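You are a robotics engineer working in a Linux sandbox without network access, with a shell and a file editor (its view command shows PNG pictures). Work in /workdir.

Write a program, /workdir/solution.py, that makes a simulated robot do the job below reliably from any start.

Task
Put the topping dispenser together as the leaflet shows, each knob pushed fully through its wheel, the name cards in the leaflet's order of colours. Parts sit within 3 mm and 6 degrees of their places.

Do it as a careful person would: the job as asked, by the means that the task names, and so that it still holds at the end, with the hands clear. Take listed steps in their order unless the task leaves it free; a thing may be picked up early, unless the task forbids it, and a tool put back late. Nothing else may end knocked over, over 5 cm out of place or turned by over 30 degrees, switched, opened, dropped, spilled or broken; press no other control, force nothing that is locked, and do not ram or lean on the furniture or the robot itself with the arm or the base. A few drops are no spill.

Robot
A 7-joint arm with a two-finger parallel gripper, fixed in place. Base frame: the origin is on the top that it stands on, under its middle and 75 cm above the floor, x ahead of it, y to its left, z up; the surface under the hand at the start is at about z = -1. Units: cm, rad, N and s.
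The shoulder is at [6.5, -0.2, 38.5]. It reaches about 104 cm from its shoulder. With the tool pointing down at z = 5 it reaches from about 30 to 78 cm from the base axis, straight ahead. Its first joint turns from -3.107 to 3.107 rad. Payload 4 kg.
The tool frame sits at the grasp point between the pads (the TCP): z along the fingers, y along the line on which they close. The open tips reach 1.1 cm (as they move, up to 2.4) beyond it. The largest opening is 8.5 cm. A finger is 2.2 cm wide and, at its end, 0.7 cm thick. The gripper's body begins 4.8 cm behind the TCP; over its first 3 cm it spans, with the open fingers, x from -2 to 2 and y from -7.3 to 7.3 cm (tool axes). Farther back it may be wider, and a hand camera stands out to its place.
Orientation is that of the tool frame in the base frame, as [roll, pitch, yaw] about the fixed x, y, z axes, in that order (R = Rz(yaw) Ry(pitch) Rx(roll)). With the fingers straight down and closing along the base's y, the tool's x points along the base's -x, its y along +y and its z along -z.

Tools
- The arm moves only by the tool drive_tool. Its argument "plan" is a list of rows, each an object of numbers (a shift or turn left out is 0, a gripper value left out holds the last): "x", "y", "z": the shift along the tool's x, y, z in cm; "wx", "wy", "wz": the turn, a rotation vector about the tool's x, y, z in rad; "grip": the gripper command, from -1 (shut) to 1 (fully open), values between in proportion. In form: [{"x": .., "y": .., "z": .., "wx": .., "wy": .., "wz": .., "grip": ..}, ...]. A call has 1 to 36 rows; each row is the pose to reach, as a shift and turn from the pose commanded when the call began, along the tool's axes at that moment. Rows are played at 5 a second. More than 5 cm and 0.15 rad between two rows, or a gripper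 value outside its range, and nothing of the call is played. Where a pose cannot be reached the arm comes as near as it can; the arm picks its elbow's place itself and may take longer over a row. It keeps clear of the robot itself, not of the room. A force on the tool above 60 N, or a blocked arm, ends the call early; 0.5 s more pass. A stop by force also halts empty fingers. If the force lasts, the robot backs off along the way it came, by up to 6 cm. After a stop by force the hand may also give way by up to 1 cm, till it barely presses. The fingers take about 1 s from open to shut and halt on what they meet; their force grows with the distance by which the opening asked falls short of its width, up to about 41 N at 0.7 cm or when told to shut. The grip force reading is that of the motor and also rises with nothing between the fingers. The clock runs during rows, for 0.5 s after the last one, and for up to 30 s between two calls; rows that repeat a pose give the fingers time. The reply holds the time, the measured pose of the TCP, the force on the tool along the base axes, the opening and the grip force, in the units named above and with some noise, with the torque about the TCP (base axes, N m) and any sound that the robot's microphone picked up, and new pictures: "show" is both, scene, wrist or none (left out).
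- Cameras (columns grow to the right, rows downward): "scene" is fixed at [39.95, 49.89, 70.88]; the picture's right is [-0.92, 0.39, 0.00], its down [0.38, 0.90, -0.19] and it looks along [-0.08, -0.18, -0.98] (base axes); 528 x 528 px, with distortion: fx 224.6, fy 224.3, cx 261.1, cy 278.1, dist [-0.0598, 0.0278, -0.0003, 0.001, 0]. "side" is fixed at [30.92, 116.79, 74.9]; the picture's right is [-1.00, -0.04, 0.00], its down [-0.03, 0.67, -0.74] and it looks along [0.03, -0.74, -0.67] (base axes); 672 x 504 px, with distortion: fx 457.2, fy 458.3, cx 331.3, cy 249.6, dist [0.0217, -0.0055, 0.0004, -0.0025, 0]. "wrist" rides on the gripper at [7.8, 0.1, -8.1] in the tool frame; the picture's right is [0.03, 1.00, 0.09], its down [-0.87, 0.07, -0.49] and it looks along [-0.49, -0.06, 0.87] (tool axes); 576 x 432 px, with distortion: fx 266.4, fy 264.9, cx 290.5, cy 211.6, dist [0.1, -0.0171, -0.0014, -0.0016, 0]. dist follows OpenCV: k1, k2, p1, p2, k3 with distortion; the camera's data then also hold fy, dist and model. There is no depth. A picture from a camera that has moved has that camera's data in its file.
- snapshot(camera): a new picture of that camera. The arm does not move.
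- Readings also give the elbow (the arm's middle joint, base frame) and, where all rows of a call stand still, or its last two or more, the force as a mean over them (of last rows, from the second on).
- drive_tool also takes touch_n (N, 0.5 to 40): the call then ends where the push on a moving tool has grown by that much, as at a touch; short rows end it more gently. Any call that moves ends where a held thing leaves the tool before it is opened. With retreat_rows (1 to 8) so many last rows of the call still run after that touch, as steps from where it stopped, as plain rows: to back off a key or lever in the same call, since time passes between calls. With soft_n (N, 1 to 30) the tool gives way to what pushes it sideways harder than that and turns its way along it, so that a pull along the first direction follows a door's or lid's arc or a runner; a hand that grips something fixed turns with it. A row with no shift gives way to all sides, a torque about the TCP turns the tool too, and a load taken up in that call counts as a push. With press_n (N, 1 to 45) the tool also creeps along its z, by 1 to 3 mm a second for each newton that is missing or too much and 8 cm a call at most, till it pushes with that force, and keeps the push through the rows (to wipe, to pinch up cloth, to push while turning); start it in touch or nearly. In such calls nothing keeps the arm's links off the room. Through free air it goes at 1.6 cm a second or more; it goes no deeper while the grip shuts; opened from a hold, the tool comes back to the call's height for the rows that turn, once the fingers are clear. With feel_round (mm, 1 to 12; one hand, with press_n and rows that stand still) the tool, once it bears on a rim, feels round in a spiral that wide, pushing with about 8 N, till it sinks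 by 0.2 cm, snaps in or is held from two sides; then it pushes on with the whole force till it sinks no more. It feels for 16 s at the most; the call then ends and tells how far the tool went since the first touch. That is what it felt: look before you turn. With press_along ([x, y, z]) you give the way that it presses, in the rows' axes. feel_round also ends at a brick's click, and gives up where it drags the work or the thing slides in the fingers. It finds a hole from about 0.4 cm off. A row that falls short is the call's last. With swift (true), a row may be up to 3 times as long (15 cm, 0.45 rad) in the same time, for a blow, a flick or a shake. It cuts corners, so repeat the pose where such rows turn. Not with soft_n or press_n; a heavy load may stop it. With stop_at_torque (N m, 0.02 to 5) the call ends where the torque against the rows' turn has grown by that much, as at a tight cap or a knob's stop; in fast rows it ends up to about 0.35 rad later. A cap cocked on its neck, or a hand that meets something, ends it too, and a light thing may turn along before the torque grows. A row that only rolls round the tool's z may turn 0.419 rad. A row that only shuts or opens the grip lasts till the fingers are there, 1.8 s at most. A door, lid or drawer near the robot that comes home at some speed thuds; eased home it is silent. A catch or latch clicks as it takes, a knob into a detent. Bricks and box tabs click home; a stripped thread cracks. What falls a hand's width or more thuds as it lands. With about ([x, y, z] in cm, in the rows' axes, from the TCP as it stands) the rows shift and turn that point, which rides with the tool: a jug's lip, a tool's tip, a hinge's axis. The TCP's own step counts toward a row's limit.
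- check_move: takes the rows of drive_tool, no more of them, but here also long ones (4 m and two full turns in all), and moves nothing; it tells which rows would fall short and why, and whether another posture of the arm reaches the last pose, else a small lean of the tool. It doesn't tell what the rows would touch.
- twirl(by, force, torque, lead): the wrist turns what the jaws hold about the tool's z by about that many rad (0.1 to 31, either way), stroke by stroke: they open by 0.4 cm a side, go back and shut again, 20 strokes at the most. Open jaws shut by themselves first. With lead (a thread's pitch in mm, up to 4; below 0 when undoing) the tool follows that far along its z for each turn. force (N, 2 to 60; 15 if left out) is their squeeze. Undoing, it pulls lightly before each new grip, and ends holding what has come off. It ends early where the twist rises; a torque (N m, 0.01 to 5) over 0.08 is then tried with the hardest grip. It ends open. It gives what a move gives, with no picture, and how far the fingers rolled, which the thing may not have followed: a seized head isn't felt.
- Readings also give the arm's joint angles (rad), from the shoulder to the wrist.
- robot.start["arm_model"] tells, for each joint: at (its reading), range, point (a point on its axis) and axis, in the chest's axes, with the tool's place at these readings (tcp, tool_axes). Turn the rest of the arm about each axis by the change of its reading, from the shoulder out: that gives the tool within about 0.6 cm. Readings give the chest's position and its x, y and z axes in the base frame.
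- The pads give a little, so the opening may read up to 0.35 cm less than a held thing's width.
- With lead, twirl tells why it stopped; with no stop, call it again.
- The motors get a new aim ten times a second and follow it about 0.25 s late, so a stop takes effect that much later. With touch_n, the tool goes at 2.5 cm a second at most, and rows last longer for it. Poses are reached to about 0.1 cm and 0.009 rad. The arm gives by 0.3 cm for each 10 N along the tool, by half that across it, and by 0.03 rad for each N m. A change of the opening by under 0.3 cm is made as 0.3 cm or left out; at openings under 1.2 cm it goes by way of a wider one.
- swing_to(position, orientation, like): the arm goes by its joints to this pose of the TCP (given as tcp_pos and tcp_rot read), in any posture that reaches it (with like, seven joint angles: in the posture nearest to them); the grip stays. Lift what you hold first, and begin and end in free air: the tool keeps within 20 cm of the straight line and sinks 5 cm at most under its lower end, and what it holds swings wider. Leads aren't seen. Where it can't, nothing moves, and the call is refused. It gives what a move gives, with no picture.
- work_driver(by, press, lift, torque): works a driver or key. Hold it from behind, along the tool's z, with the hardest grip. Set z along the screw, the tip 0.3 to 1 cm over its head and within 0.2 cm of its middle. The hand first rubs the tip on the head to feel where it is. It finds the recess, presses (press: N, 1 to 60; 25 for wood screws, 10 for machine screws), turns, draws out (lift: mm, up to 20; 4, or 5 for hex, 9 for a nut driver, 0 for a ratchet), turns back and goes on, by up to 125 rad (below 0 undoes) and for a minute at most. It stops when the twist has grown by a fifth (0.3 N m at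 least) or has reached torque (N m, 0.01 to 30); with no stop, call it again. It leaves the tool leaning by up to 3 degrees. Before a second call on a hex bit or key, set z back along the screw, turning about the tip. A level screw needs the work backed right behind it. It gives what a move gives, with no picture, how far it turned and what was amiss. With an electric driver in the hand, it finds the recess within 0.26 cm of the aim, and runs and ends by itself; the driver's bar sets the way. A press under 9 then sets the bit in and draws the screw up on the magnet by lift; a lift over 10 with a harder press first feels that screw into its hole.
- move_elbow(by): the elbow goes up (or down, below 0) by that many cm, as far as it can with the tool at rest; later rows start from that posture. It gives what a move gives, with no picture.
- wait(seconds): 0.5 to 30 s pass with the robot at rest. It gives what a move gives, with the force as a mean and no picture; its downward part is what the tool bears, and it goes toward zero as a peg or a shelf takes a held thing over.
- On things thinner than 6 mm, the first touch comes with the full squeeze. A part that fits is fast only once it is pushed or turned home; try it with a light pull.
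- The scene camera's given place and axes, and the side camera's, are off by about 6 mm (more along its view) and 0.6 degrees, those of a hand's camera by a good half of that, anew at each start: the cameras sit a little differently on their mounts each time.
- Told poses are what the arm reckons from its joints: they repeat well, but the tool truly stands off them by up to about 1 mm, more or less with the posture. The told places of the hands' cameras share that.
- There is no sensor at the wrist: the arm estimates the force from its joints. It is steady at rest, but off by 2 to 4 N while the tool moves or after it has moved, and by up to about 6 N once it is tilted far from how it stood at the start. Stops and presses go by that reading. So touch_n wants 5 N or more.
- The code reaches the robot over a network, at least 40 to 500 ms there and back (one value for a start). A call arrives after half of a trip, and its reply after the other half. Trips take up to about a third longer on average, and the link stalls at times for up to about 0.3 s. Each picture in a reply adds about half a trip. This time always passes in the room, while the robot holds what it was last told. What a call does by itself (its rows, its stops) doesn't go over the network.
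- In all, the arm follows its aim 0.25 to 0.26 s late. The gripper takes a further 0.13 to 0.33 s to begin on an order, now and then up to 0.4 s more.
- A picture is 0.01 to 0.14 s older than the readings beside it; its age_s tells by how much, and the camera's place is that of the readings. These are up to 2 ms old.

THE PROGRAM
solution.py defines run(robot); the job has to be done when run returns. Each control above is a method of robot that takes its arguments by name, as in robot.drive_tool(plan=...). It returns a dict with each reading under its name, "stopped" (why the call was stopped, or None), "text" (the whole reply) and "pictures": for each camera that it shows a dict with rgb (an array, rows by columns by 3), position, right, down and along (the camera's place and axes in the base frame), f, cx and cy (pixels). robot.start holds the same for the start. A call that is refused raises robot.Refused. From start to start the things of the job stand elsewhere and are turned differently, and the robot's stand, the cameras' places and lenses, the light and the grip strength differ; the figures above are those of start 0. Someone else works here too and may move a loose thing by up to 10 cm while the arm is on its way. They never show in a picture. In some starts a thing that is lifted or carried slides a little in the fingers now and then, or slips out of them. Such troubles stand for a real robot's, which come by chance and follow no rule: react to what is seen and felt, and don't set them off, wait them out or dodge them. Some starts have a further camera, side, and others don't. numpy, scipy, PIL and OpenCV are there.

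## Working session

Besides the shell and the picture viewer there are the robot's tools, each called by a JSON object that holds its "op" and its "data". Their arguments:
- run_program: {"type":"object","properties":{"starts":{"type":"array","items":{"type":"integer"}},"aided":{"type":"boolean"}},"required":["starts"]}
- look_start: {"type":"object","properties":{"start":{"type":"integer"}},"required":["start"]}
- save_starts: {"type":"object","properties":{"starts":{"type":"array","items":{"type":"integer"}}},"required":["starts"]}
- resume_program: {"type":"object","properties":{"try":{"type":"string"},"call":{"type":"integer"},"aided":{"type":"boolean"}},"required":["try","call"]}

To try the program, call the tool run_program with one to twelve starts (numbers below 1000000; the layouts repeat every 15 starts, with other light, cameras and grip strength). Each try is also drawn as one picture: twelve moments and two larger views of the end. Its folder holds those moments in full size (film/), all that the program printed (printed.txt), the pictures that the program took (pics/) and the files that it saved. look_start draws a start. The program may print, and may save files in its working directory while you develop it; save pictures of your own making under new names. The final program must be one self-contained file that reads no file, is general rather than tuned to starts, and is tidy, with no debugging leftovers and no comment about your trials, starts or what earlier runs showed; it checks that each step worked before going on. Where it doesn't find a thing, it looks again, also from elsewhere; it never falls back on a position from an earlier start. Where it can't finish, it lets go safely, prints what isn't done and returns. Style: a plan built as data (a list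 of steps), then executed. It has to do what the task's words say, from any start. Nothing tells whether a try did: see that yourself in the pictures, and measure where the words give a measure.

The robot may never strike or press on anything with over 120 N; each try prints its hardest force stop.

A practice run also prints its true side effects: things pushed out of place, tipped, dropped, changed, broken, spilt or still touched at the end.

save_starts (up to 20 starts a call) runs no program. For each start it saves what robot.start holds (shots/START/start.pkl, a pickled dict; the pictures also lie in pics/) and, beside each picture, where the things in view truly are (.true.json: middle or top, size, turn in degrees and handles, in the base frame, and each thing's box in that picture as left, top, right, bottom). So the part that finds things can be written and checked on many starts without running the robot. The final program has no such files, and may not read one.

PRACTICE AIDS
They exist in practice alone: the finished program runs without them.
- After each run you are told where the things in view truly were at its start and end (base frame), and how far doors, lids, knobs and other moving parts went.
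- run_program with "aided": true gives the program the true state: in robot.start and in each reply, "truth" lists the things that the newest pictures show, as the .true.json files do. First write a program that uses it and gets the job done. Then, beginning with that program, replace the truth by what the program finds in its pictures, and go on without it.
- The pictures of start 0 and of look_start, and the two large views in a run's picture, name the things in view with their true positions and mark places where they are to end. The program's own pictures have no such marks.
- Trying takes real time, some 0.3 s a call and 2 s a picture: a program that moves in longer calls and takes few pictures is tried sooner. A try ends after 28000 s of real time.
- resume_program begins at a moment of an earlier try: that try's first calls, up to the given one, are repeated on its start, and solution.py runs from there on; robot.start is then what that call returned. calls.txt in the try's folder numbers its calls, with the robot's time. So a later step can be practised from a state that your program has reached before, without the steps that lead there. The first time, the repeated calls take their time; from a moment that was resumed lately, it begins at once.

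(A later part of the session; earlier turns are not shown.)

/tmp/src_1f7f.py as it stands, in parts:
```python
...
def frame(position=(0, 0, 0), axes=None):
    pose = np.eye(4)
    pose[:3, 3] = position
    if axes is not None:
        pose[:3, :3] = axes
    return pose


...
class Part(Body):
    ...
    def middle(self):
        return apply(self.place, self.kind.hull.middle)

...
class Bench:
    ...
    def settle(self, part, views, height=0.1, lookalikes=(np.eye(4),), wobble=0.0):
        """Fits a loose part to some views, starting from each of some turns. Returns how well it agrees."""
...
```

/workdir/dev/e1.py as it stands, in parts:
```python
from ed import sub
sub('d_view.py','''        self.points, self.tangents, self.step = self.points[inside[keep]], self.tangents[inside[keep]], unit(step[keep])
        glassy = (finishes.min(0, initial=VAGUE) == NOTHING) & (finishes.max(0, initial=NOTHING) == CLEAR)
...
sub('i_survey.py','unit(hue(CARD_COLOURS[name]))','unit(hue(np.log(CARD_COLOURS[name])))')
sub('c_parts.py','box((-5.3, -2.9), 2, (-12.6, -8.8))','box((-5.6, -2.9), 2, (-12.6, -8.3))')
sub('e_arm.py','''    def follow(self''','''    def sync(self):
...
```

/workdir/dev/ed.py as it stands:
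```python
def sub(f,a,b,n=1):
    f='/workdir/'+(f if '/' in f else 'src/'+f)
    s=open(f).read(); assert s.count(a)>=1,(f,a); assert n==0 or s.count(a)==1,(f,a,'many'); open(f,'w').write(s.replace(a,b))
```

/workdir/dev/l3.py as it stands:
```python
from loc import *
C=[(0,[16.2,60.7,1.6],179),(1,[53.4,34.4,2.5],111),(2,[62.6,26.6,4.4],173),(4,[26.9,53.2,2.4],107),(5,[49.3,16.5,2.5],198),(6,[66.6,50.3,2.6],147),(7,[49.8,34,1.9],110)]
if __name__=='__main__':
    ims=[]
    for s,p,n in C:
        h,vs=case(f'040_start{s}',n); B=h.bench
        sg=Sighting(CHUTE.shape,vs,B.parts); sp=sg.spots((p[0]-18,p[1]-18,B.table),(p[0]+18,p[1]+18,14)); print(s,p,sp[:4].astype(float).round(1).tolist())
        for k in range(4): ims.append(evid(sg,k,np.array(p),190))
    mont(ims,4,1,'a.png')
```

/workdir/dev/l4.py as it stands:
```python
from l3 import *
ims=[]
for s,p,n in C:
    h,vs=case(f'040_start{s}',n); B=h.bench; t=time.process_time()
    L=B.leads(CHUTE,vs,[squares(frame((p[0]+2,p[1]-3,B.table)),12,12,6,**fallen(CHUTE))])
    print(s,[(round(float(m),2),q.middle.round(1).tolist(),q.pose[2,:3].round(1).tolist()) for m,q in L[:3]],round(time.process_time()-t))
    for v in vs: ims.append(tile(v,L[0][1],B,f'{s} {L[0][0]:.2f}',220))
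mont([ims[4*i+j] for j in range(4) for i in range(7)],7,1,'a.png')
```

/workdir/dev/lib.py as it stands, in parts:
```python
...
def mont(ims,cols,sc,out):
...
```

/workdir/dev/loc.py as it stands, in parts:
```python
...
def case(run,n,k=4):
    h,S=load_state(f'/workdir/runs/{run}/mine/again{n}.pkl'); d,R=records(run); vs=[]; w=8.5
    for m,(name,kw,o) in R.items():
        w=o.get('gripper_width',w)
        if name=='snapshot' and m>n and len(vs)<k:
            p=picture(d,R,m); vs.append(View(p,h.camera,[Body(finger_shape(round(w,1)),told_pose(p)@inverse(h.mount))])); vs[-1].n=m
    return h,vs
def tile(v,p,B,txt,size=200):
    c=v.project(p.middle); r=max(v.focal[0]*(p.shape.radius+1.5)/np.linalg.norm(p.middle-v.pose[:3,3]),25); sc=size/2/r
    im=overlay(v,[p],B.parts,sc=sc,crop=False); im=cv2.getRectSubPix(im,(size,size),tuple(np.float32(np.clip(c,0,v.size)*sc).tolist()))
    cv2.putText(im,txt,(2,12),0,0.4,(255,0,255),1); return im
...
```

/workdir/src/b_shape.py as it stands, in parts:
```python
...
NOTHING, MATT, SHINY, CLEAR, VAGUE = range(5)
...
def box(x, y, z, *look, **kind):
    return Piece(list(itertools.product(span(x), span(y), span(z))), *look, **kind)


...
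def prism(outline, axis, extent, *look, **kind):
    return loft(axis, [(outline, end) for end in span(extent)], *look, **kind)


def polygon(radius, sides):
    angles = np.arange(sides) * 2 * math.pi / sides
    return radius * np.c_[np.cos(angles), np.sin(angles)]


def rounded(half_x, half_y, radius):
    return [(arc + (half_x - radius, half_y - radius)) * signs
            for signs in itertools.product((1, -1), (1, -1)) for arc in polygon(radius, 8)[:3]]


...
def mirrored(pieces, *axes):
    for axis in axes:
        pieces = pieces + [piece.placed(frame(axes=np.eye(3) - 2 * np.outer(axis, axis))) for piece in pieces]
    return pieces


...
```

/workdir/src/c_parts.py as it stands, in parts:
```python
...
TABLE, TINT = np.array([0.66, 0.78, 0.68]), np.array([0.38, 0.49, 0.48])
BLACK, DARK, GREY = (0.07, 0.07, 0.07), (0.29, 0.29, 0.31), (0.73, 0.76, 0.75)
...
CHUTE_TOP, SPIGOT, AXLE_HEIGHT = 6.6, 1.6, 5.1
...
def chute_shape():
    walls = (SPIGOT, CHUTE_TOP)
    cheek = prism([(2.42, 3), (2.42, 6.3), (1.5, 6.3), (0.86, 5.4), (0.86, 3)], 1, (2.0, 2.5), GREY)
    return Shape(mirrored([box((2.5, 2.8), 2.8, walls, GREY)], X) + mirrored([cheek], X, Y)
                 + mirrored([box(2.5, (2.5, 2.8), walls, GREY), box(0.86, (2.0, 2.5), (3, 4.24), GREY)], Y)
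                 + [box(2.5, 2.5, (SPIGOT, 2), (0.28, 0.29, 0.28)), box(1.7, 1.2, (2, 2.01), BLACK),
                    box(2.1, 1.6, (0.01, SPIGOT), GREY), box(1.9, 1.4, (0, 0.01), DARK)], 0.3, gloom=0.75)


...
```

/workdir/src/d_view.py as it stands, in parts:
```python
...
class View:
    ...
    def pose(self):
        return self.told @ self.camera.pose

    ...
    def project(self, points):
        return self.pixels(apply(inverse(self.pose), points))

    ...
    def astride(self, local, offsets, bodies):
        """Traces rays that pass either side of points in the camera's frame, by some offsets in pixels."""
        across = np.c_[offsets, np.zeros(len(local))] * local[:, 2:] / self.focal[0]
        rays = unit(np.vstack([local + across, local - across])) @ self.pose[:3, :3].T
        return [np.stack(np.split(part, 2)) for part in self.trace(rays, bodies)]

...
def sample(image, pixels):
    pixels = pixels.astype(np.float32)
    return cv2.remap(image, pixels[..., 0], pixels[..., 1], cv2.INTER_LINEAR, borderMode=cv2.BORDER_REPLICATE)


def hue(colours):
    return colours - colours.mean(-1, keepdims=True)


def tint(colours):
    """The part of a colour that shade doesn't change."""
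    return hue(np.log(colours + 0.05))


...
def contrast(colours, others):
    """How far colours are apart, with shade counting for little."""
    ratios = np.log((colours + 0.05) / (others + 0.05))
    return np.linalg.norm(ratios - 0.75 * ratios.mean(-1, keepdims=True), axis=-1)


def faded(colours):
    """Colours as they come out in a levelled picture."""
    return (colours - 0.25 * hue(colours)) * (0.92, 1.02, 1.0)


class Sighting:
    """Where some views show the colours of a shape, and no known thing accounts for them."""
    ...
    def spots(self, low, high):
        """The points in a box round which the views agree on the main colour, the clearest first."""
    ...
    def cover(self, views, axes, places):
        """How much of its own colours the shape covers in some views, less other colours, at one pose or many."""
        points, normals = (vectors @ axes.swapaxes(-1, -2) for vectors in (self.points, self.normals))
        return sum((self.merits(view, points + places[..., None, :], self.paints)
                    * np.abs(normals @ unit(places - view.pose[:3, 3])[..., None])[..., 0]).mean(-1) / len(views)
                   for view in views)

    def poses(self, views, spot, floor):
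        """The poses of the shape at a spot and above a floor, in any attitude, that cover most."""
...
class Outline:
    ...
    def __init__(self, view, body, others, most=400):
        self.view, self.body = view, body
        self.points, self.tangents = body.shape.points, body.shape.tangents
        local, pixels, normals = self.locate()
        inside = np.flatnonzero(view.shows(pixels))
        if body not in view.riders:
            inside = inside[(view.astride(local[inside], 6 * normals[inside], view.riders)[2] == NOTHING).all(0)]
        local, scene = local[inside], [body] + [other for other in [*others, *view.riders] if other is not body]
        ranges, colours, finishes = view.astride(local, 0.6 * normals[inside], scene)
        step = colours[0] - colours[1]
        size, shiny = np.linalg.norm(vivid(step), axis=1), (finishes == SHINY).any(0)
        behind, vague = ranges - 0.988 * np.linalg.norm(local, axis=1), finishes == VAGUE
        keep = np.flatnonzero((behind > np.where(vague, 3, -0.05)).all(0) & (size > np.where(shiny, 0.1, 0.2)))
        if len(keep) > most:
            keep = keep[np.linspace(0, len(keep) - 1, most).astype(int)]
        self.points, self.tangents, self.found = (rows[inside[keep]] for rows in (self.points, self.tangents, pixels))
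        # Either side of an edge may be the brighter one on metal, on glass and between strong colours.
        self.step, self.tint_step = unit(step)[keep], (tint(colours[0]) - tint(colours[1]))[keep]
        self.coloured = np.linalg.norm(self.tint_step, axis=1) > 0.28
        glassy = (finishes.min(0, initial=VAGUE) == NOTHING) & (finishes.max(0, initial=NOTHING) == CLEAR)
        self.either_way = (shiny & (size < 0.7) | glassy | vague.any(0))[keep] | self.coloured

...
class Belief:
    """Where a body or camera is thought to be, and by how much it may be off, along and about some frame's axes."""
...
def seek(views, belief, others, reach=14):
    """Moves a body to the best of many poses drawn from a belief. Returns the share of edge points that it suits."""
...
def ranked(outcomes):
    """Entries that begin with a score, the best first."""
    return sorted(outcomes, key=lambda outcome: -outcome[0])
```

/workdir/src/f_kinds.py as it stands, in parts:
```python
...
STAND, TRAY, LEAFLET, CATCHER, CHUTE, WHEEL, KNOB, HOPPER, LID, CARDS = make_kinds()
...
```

View /workdir/v/a.png

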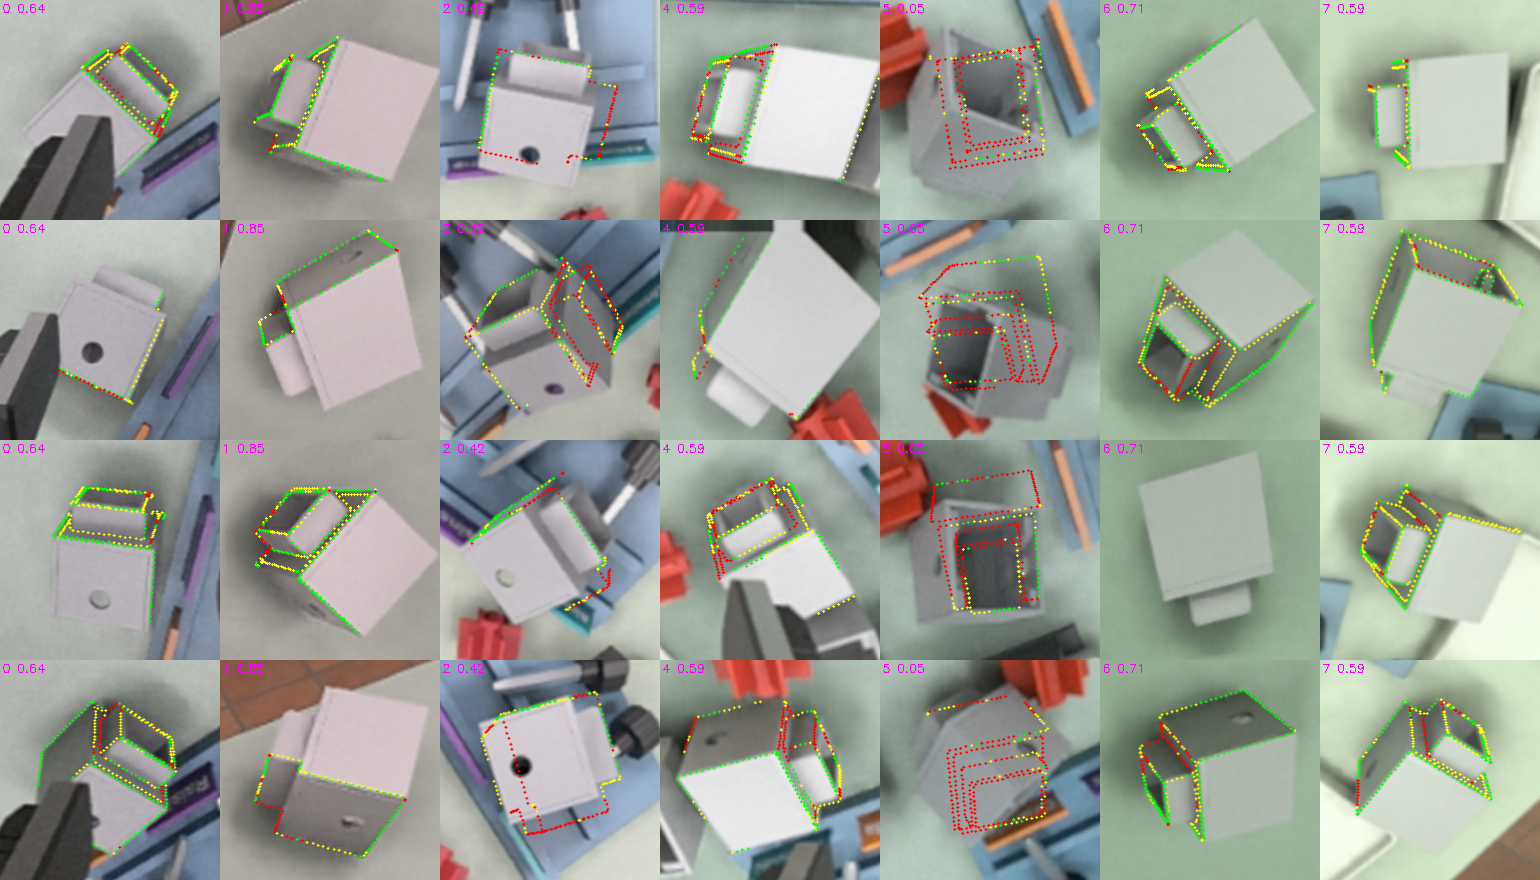

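```bash
cd /workdir/dev; sed -n 64,100p ../src/b_shape.py; python - <<'E'
from ed import sub
sub('c_parts.py','''                 + mirrored([box(2.5, (2.5, 2.8), walls, GREY), box(0.86, (2.0, 2.5), (3, 4.24), GREY)], Y)
                 + [box(2.5, 2.5, (SPIGOT, 2), (0.28, 0.29, 0.28)), box(1.7, 1.2, (2, 2.01), BLACK),
                    box(2.1, 1.6, (0.01, SPIGOT), GREY), box(1.9, 1.4, (0, 0.01), DARK)], 0.3, gloom=0.75)
''','''                 + mirrored([box(2.5, (2.5, 2.8), walls, GREY), box(0.86, (2.0, 2.5), (3, 4.24), GREY), hole], Y)
                 + [box(2.5, 2.5, (SPIGOT, 1.9), GREY), box(2.5, 2.5, (1.9, 2), (0.28, 0.29, 0.28)),
                    box(1.7, 1.2, (2, 2.01), BLACK), prism(rounded(2.1, 1.6, 0.5), 2, (0.01, SPIGOT), GREY),
                    prism(rounded(2.1, 1.6, 0.5), 2, (0, 0.01), DARK)], 0.3, gloom=0.75)
''')
sub('c_parts.py','''(2.0, 2.5), GREY)
    return''','''(2.0, 2.5), GREY)
    hole = prism(polygon(0.56, 12) + (0, AXLE_HEIGHT), 1, (2.8, 2.81), DARK)
    return''')
sub('d_view.py','''        keep = np.flatnonzero((behind > np.where(vague, 3, -0.05)).all(0) & (size > np.where(shiny, 0.1, 0.2)))
''','''        faint = (size > 0.1) & (size < 0.3) & (finishes == NOTHING).any(0) & ~shiny  # counts along broad faces only
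        beside = view.astride(local[faint], 0.6 * view.focal[0] * normals[inside][faint] / local[faint, 2:], scene)[1]
        faint[faint] = (beside == colours[:, faint]).all((0, 2))
        shiny |= faint
        keep = np.flatnonzero((behind > np.where(vague, 3, -0.05)).all(0) & (size > np.where(shiny, 0.1, 0.2)))
''')
E
python l4.py
```

```text
class Shape:
    """Pieces, with points along their edges. Faces that look inwards get the share gloom of the light."""

    def __init__(self, pieces, spacing=1.0, gloom=1.0):
        self.pieces, self.gloom = pieces, gloom
        self.corners = np.vstack([piece.corners for piece in pieces])
        self.low, self.high = self.corners.min(0), self.corners.max(0)
        self.middle, self.radius = (self.low + self.high) / 2, np.linalg.norm(self.high - self.low) / 2
        self.planes = np.vstack([piece.planes for piece in pieces]).astype(np.float32)
        self.first = np.cumsum([0] + [len(piece.planes) for piece in pieces[:-1]])
        self.colours = np.array([piece.colour for piece in pieces])
        self.finishes = np.array([piece.finish for piece in pieces])
        points, tangents = [np.zeros((0, 3))], [np.zeros((0, 3))]
        for a, b in (edge for piece in pieces if piece.finish != VAGUE for edge in piece.edges()):
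            count = int(np.linalg.norm(b - a) / spacing + 0.75)
            points.append(a + np.outer((np.arange(count) + 0.5) / max(count, 1), b - a))
            tangents.append(np.tile(unit(b - a), (count, 1)))
        points = np.vstack(points)
        keep = self.distance(points) > -0.02
        self.points, self.tangents = points[keep], np.vstack(tangents)[keep]
        self.skin = np.vstack([self.points, self.corners])

    def distance(self, points):
        """A lower bound of each point's distance from the shape, below 0 inside it."""
        heights = self.planes[:, :3] @ points.astype(np.float32).T + self.planes[:, 3:]
        return np.maximum.reduceat(heights, self.first).min(0)

    def surface(self, count):
        """Points strewn evenly over the shape, with their normals and colours."""
        points = np.random.default_rng(0).uniform(self.low - 0.1, self.high + 0.1, (100 * count, 3))
        points = points[np.abs(self.distance(points) - 0.05) < 0.05][:count]
        heights = self.planes[:, :3] @ points.T + self.planes[:, 3:]
        distances = np.maximum.reduceat(heights, self.first)
        normals = self.planes[(heights == distances.min(0)).argmax(0), :3]
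        return points - 0.05 * normals, normals, self.colours[distances.argmin(0)]

    def gap(self, other, pose, most):
0 [(0.74, [16.2, 60.8, 1.5], [0.0, 1.0, 0.0]), (0.73, [16.2, 60.8, 1.5], [-0.0, 1.0, 0.0]), (0.68, [16.2, 60.7, 1.4], [0.0, 1.0, 0.0])] 18
1 [(0.82, [53.5, 34.4, 2.5], [1.0, 0.0, 0.0]), (0.82, [53.5, 34.4, 2.5], [-1.0, 0.0, -0.0]), (0.76, [53.5, 34.4, 2.5], [-1.0, -0.0, -0.0])] 18
2 [(0.45, [62.6, 26.5, 5.0], [-0.9, 0.4, 0.2]), (0.08, [61.7, 26.2, 5.4], [0.0, 1.0, -0.1]), (0.08, [61.7, 26.4, 5.1], [0.8, -0.6, -0.1])] 17
4 [(0.69, [26.9, 53.3, 2.4], [-1.0, 0.0, 0.0]), (0.58, [27.1, 53.2, 2.4], [-1.0, 0.1, 0.0]), (0.21, [29.7, 39.4, 15.7], [-0.1, -0.5, -0.9])] 17
5 [(0.05, [51.3, 16.6, 2.6], [0.0, 0.0, -1.0]), (0.03, [50.7, 16.0, 2.6], [0.0, 0.0, 1.0]), (0.03, [51.3, 16.9, 2.6], [0.0, 0.0, 1.0])] 18
6 [(0.79, [66.5, 50.3, 2.6], [-1.0, 0.0, 0.0]), (0.79, [66.5, 50.3, 2.6], [1.0, 0.0, 0.0]), (0.73, [66.5, 50.3, 2.5], [1.0, -0.0, 0.0])] 19
7 [(0.71, [49.8, 34.0, 1.8], [-1.0, 0.0, 0.0]), (0.71, [49.8, 34.0, 1.8], [1.0, -0.0, 0.0]), (0.66, [49.8, 34.0, 1.8], [-1.0, 0.0, 0.0])] 17
```

```bash
cd /workdir/dev; cat l2.py; python - <<'E'
from ed import sub
sub('d_view.py','''    return np.linalg.norm(ratios - 0.75 * ratios.mean(-1, keepdims=True), axis=-1)
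''','''    shade = ratios.mean(-1)
    return np.hypot(np.linalg.norm(hue(ratios), axis=-1), 0.6 * (shade - shade.clip(-0.6, 0.2)))
''')
E
python l3.py
```

```text
from loc import *
ims=[]
for run,n in [('039_start38',321),('039_start38',424),('039_start46',701),('039_start45',202),('039_start45',375)]:
    h,vs=case(run,n); B=h.bench; spot=h.arm.pose[:3,3]
    for kind in ON_TABLE+ON_TRAY:
        if B.missing(kind):
            t=time.time(); s=Sighting(kind.shape,vs,B.parts); t1=time.time(); cov=lambda q:s.cover(q[:3,:3],q[:3,3])
            spots=s.spots((spot[0]-18,spot[1]-18,B.table),(spot[0]+18,spot[1]+18,B.table+12)); t2=time.time(); out=[]
            for sp in spots[:3]:
                for pose in s.poses(sp,B.table):
                    p=Part(kind,pose); sc=cov(pose); a=B.settle(p,vs,0.3,wobble=5); out.append((a+sc,a,sc,p,apart(pose,p.pose)))
            out=ranked(out)
            print(run,n,kind.name,len(spots),f'{t1-t:.1f} {t2-t1:.1f} {time.time()-t2:.1f}',[(round(a,2),round(float(sc),2),p.middle.round(1).tolist()) for _,a,sc,p,d in out[:6:2]])
            if out: ims+=[tile(v,out[0][3],B,f'{run[-2:]} {n}') for v in vs[:3]]
mont(ims,6,1,'a.png')
0 [16.2, 60.7, 1.6] [[16.8, 61.9, 3.7], [22.8, 54.7, 1.9], [0.6, 52.3, 4.3], [-1.2, 57.7, 4.3]]
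1 [53.4, 34.4, 2.5] [[52.8, 33.8, 5.1], [69.6, 18.2, 11.7], [69.6, 18.2, 1.5], [69.6, 50.0, 1.5]]
2 [62.6, 26.6, 4.4] [[60.8, 26.0, 2.9], [63.2, 26.6, 6.5], [68.0, 27.2, 1.7], [71.0, 34.4, 2.9]]
4 [26.9, 53.2, 2.4] [[27.5, 53.8, 7.4], [22.7, 37.6, 5.6], [34.1, 59.2, 2.0], [30.5, 36.4, 9.2]]
5 [49.3, 16.5, 2.5] [[49.9, 16.5, 5.9], [36.1, -0.9, 11.3], [34.3, 5.1, 4.7], [37.3, 9.3, 4.7]]
6 [66.6, 50.3, 2.6] [[66.6, 50.3, 5.2], [62.4, 35.9, 2.2], [48.6, 46.7, 5.2], [52.2, 51.5, 5.2]]
7 [49.8, 34, 1.9] [[49.8, 34.0, 4.5], [49.2, 25.6, 8.7], [47.4, 17.8, 0.9], [45.6, 26.2, 0.9]]
```

View /workdir/v/a.png

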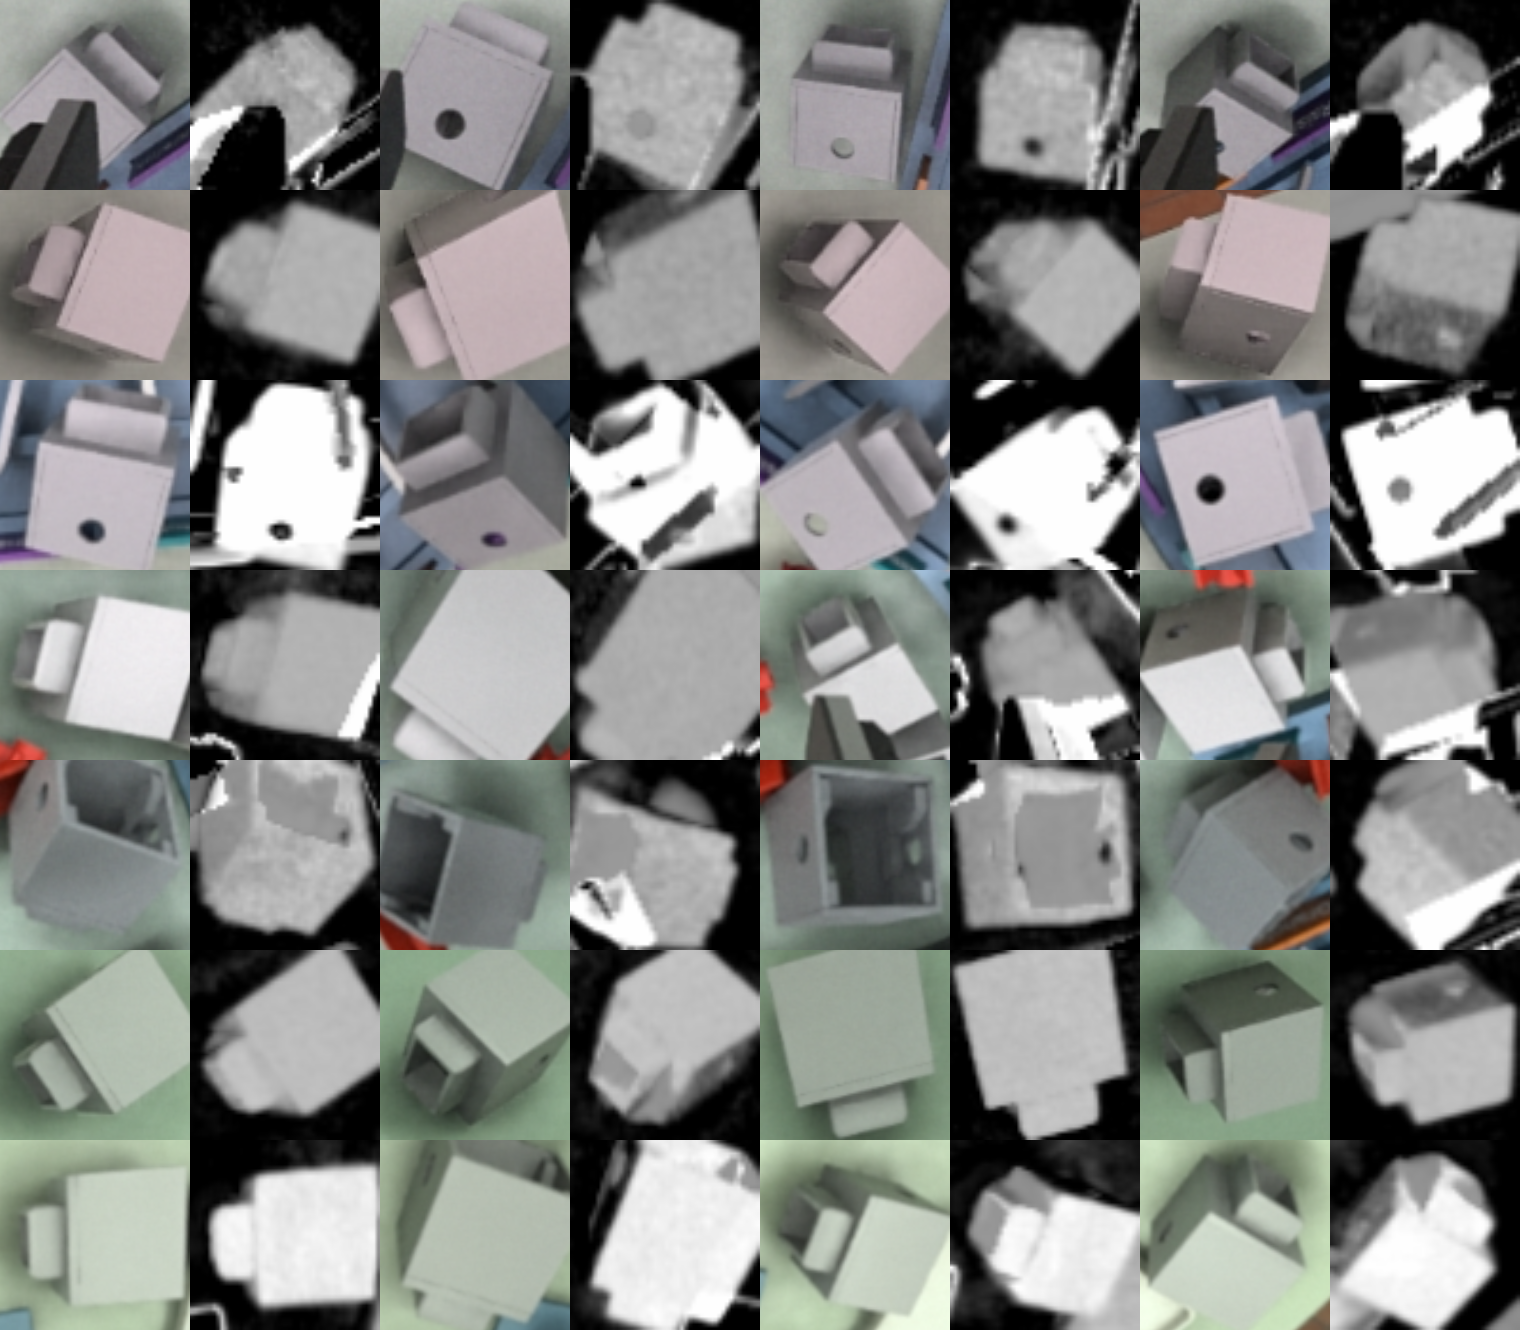

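```bash
cd /workdir/dev; python - <<'E'
from l3 import *
print(tint(faded(np.array(GREY))),tint(TABLE))
for s,p,n in C:
    h,vs=case(f'040_start{s}',n)
    print(s,[tint(sample(v.levelled,v.project(np.array([[p]])+2.8*Z))[0,0]).astype(float).round(3).tolist() for v in vs[1:3]])
E
python l4.py
```

```text
[-0.074  0.051  0.023] [-0.061  0.095 -0.034]
0 [[-0.046, 0.051, -0.005], [-0.042, 0.049, -0.008]]
1 [[-0.032, 0.044, -0.012], [-0.035, 0.043, -0.008]]
2 [[-0.051, 0.044, 0.007], [-0.058, 0.042, 0.016]]
4 [[-0.023, 0.03, -0.008], [-0.018, 0.03, -0.012]]
5 [[-0.036, 0.045, -0.009], [-0.053, 0.056, -0.002]]
6 [[-0.024, 0.021, 0.002], [-0.022, 0.021, 0.001]]
7 [[-0.059, 0.045, 0.013], [-0.057, 0.046, 0.011]]
0 [(0.75, [16.2, 60.8, 1.5], [0.0, 1.0, 0.0]), (0.74, [16.2, 60.8, 1.5], [-0.0, 1.0, 0.0]), (0.69, [16.2, 60.7, 1.4], [0.0, 1.0, 0.0])] 17
1 [(0.79, [53.5, 34.4, 2.5], [1.0, 0.0, 0.0]), (0.79, [53.5, 34.4, 2.5], [-1.0, 0.0, -0.0]), (0.75, [53.5, 34.4, 2.5], [-1.0, -0.0, 0.0])] 18
2 [(0.42, [62.8, 26.7, 5.9], [0.7, -0.7, -0.1]), (0.09, [62.1, 26.8, 4.6], [0.8, -0.6, -0.0]), (0.09, [61.3, 25.8, 4.9], [-0.5, 0.8, -0.3])] 17
4 [(0.67, [26.9, 53.3, 2.4], [-1.0, 0.0, 0.0]), (0.57, [27.1, 53.2, 2.4], [-1.0, 0.1, 0.0]), (0.29, [27.1, 51.9, 5.2], [0.9, 0.1, -0.5])] 17
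5 [(0.03, [50.0, 17.1, 4.1], [0.2, -1.0, 0.1]), (0.03, [50.4, 17.4, 3.8], [0.5, -0.8, -0.1]), (0.03, [49.9, 17.4, 4.4], [0.2, -1.0, 0.2])] 18
6 [(0.78, [66.5, 50.3, 2.6], [-1.0, 0.0, 0.0]), (0.77, [66.5, 50.3, 2.6], [1.0, 0.0, 0.0]), (0.72, [66.5, 50.3, 2.5], [1.0, -0.0, 0.0])] 18
7 [(0.71, [49.8, 34.0, 1.8], [-1.0, 0.0, 0.0]), (0.71, [49.8, 34.0, 1.8], [1.0, -0.0, 0.0]), (0.67, [49.8, 34.0, 1.8], [-1.0, 0.0, 0.0])] 18
```

```bash
cd /workdir/dev; python - <<'E'
from ed import sub
sub('d_view.py','(0.92, 1.02, 1.0)','(0.96, 1.03, 0.99)')
E
cat > l5.py <<'E'
from l3 import *
ims=[]
for s,p,n in C:
    h,vs=case(f'040_start{s}',n); B=h.bench; t=time.process_time()
    sg=Sighting(CHUTE.shape,vs,B.parts); sp=sg.spots((p[0]-18,p[1]-18,B.table),(p[0]+18,p[1]+18,14))
    P=sg.poses(vs,sp[0],B.table); L=[Part(CHUTE,q) for q in P]
    print(s,p,sp[0].round(1),[(round(float(sg.cover(vs,q.pose[:3,:3],q.pose[:3,3])),2),q.middle.round(1).tolist(),q.pose[2,:3].round(1).tolist()) for q in L[:3]],round(time.process_time()-t))
    for v in vs: ims.append(tile(v,L[0],B,f'{s}',220))
mont([ims[4*i+j] for j in range(4) for i in range(7)],7,1,'a.png')
E
python l5.py
```

```text
0 [16.2, 60.7, 1.6] [16.2 61.9  3.7] [(0.35, [16.2, 60.4, 3.1], [0.9, -0.5, -0.1]), (0.35, [16.9, 60.7, 2.8], [-0.4, 0.9, -0.1]), (0.35, [17.0, 60.9, 2.9], [-0.5, 0.9, -0.1])] 1
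1 [53.4, 34.4, 2.5] [53.4 34.4  5.1] [(0.33, [53.7, 34.7, 3.5], [-0.9, 0.4, 0.1]), (0.32, [53.7, 34.4, 3.7], [-0.6, 0.8, 0.0]), (0.32, [53.9, 34.0, 3.8], [0.4, -0.9, -0.1])] 1
2 [62.6, 26.6, 4.4] [62.  26.6  2.9] [(0.42, [61.3, 25.9, 5.0], [-0.5, 0.8, -0.3]), (0.42, [62.0, 26.9, 4.5], [0.8, -0.5, -0.1]), (0.42, [62.4, 26.8, 4.9], [0.8, -0.5, 0.2])] 1
4 [26.9, 53.2, 2.4] [26.9 53.2  6.2] [(0.32, [27.4, 52.5, 3.5], [-0.5, 0.9, -0.0]), (0.32, [27.5, 52.6, 3.7], [-0.5, 0.9, -0.0]), (0.32, [26.7, 52.6, 4.1], [-0.9, 0.4, -0.3])] 1
5 [49.3, 16.5, 2.5] [48.1 17.1  3.5] [(0.35, [50.1, 16.7, 3.7], [-0.6, 0.8, -0.1]), (0.35, [49.7, 16.6, 3.4], [-0.5, 0.9, -0.1]), (0.35, [49.7, 16.8, 3.4], [-0.4, 0.9, -0.1])] 2
6 [66.6, 50.3, 2.6] [66.  49.7  5.8] [(0.35, [66.8, 51.0, 3.7], [-0.4, 0.9, -0.1]), (0.35, [66.2, 50.5, 3.9], [0.5, -0.8, 0.2]), (0.34, [67.1, 50.3, 3.5], [-0.9, 0.4, -0.0])] 1
7 [49.8, 34, 1.9] [49.8 34.6  4.5] [(0.38, [50.3, 33.5, 2.5], [-1.0, -0.0, 0.1]), (0.38, [49.2, 32.5, 3.9], [0.9, -0.2, -0.3]), (0.38, [50.3, 33.1, 3.0], [-0.2, 1.0, -0.0])] 1
```

```bash
cd /workdir/dev; cat > l5.py <<'E'
from l3 import *
ims=[]
mid=np.array([0,0,3.8])
for s,p,n in C:
    h,vs=case(f'040_start{s}',n); B=h.bench; t=time.process_time()
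    sg=Sighting(CHUTE.shape,vs,B.parts); sp=sg.spots((p[0]-18,p[1]-18,B.table),(p[0]+18,p[1]+18,14))
    P=sg.poses(vs,sp[0],B.table); q=Part(CHUTE,P[0]); G=[]
    for R_ in Rotation.random(200,0).as_matrix():
        q.pose=P[0]@frame(mid,R_)@frame(-mid)
        G.append((seek(vs,Belief(q,(0.4,0.4,0.8),9,frame(q.middle)),B.parts,20),q.pose))
    t1=time.process_time()
    for keep,cm,dg in ((40,0.4,7),(12,0.3,5),(5,0.2,3)):
        H=[]
        for _,q.pose in ranked(G)[:keep]: H.append((seek(vs,Belief(q,cm,dg,frame(q.middle)),B.parts),q.pose))
        G=H
    L=[]
    for sh,pose in ranked(G):
        q=Part(CHUTE,pose); L.append((B.settle(q,vs,0.3,CHUTE.lookalikes,3),q,sh))
    L=ranked(L)
    print(s,p,[(round(m,2),round(float(sh),2),q.middle.round(1).tolist(),q.pose[2,:3].round(1).tolist()) for m,q,sh in L[:3]],round(t1-t),round(time.process_time()-t))
    for v in vs: ims.append(tile(v,L[0][1],B,f'{s}',220))
mont([ims[4*i+j] for j in range(4) for i in range(7)],7,1,'a.png')
E
python l5.py
```

```text
0 [16.2, 60.7, 1.6] [(0.65, 0.65, [16.2, 60.7, 1.5], [-0.0, -1.0, 0.0]), (0.64, 0.63, [16.3, 60.7, 1.6], [0.0, 1.0, 0.0]), (0.63, 0.63, [16.3, 60.7, 1.6], [0.0, 1.0, 0.0])] 12 17
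1 [53.4, 34.4, 2.5] [(0.77, 0.7, [53.5, 34.4, 2.5], [1.0, 0.0, 0.0]), (0.76, 0.75, [53.5, 34.4, 2.5], [1.0, 0.0, 0.0]), (0.76, 0.74, [53.5, 34.4, 2.5], [-1.0, -0.0, 0.0])] 12 17
2 [62.6, 26.6, 4.4] [(0.83, 0.78, [62.4, 26.0, 4.9], [0.1, 1.0, -0.3]), (0.83, 0.77, [62.4, 26.0, 4.9], [-0.1, -1.0, -0.3]), (0.83, 0.78, [62.4, 26.0, 4.9], [0.1, 1.0, -0.3])] 14 20
4 [26.9, 53.2, 2.4] [(0.61, 0.57, [26.9, 53.2, 2.4], [-1.0, 0.0, 0.0]), (0.59, 0.56, [26.9, 53.2, 2.4], [1.0, -0.0, 0.0]), (0.51, 0.48, [26.7, 52.5, 2.3], [-1.0, 0.0, -0.3])] 14 20
5 [49.3, 16.5, 2.5] [(0.67, 0.46, [49.3, 17.1, 3.3], [-0.6, 0.4, 0.7]), (0.67, 0.6, [49.3, 17.1, 3.3], [0.6, -0.4, 0.7]), (0.67, 0.61, [49.3, 17.1, 3.3], [-0.6, 0.4, 0.7])] 15 21
6 [66.6, 50.3, 2.6] [(0.68, 0.53, [66.5, 50.3, 2.6], [1.0, 0.0, 0.0]), (0.68, 0.51, [66.5, 50.3, 2.6], [1.0, 0.0, 0.0]), (0.68, 0.5, [66.5, 50.3, 2.6], [-1.0, -0.0, 0.0])] 12 17
7 [49.8, 34, 1.9] [(0.68, 0.54, [49.8, 34.0, 1.8], [1.0, -0.0, 0.0]), (0.68, 0.53, [49.8, 34.0, 1.8], [-1.0, 0.0, 0.0]), (0.68, 0.55, [49.8, 34.0, 1.8], [-1.0, 0.0, 0.0])] 12 18
```

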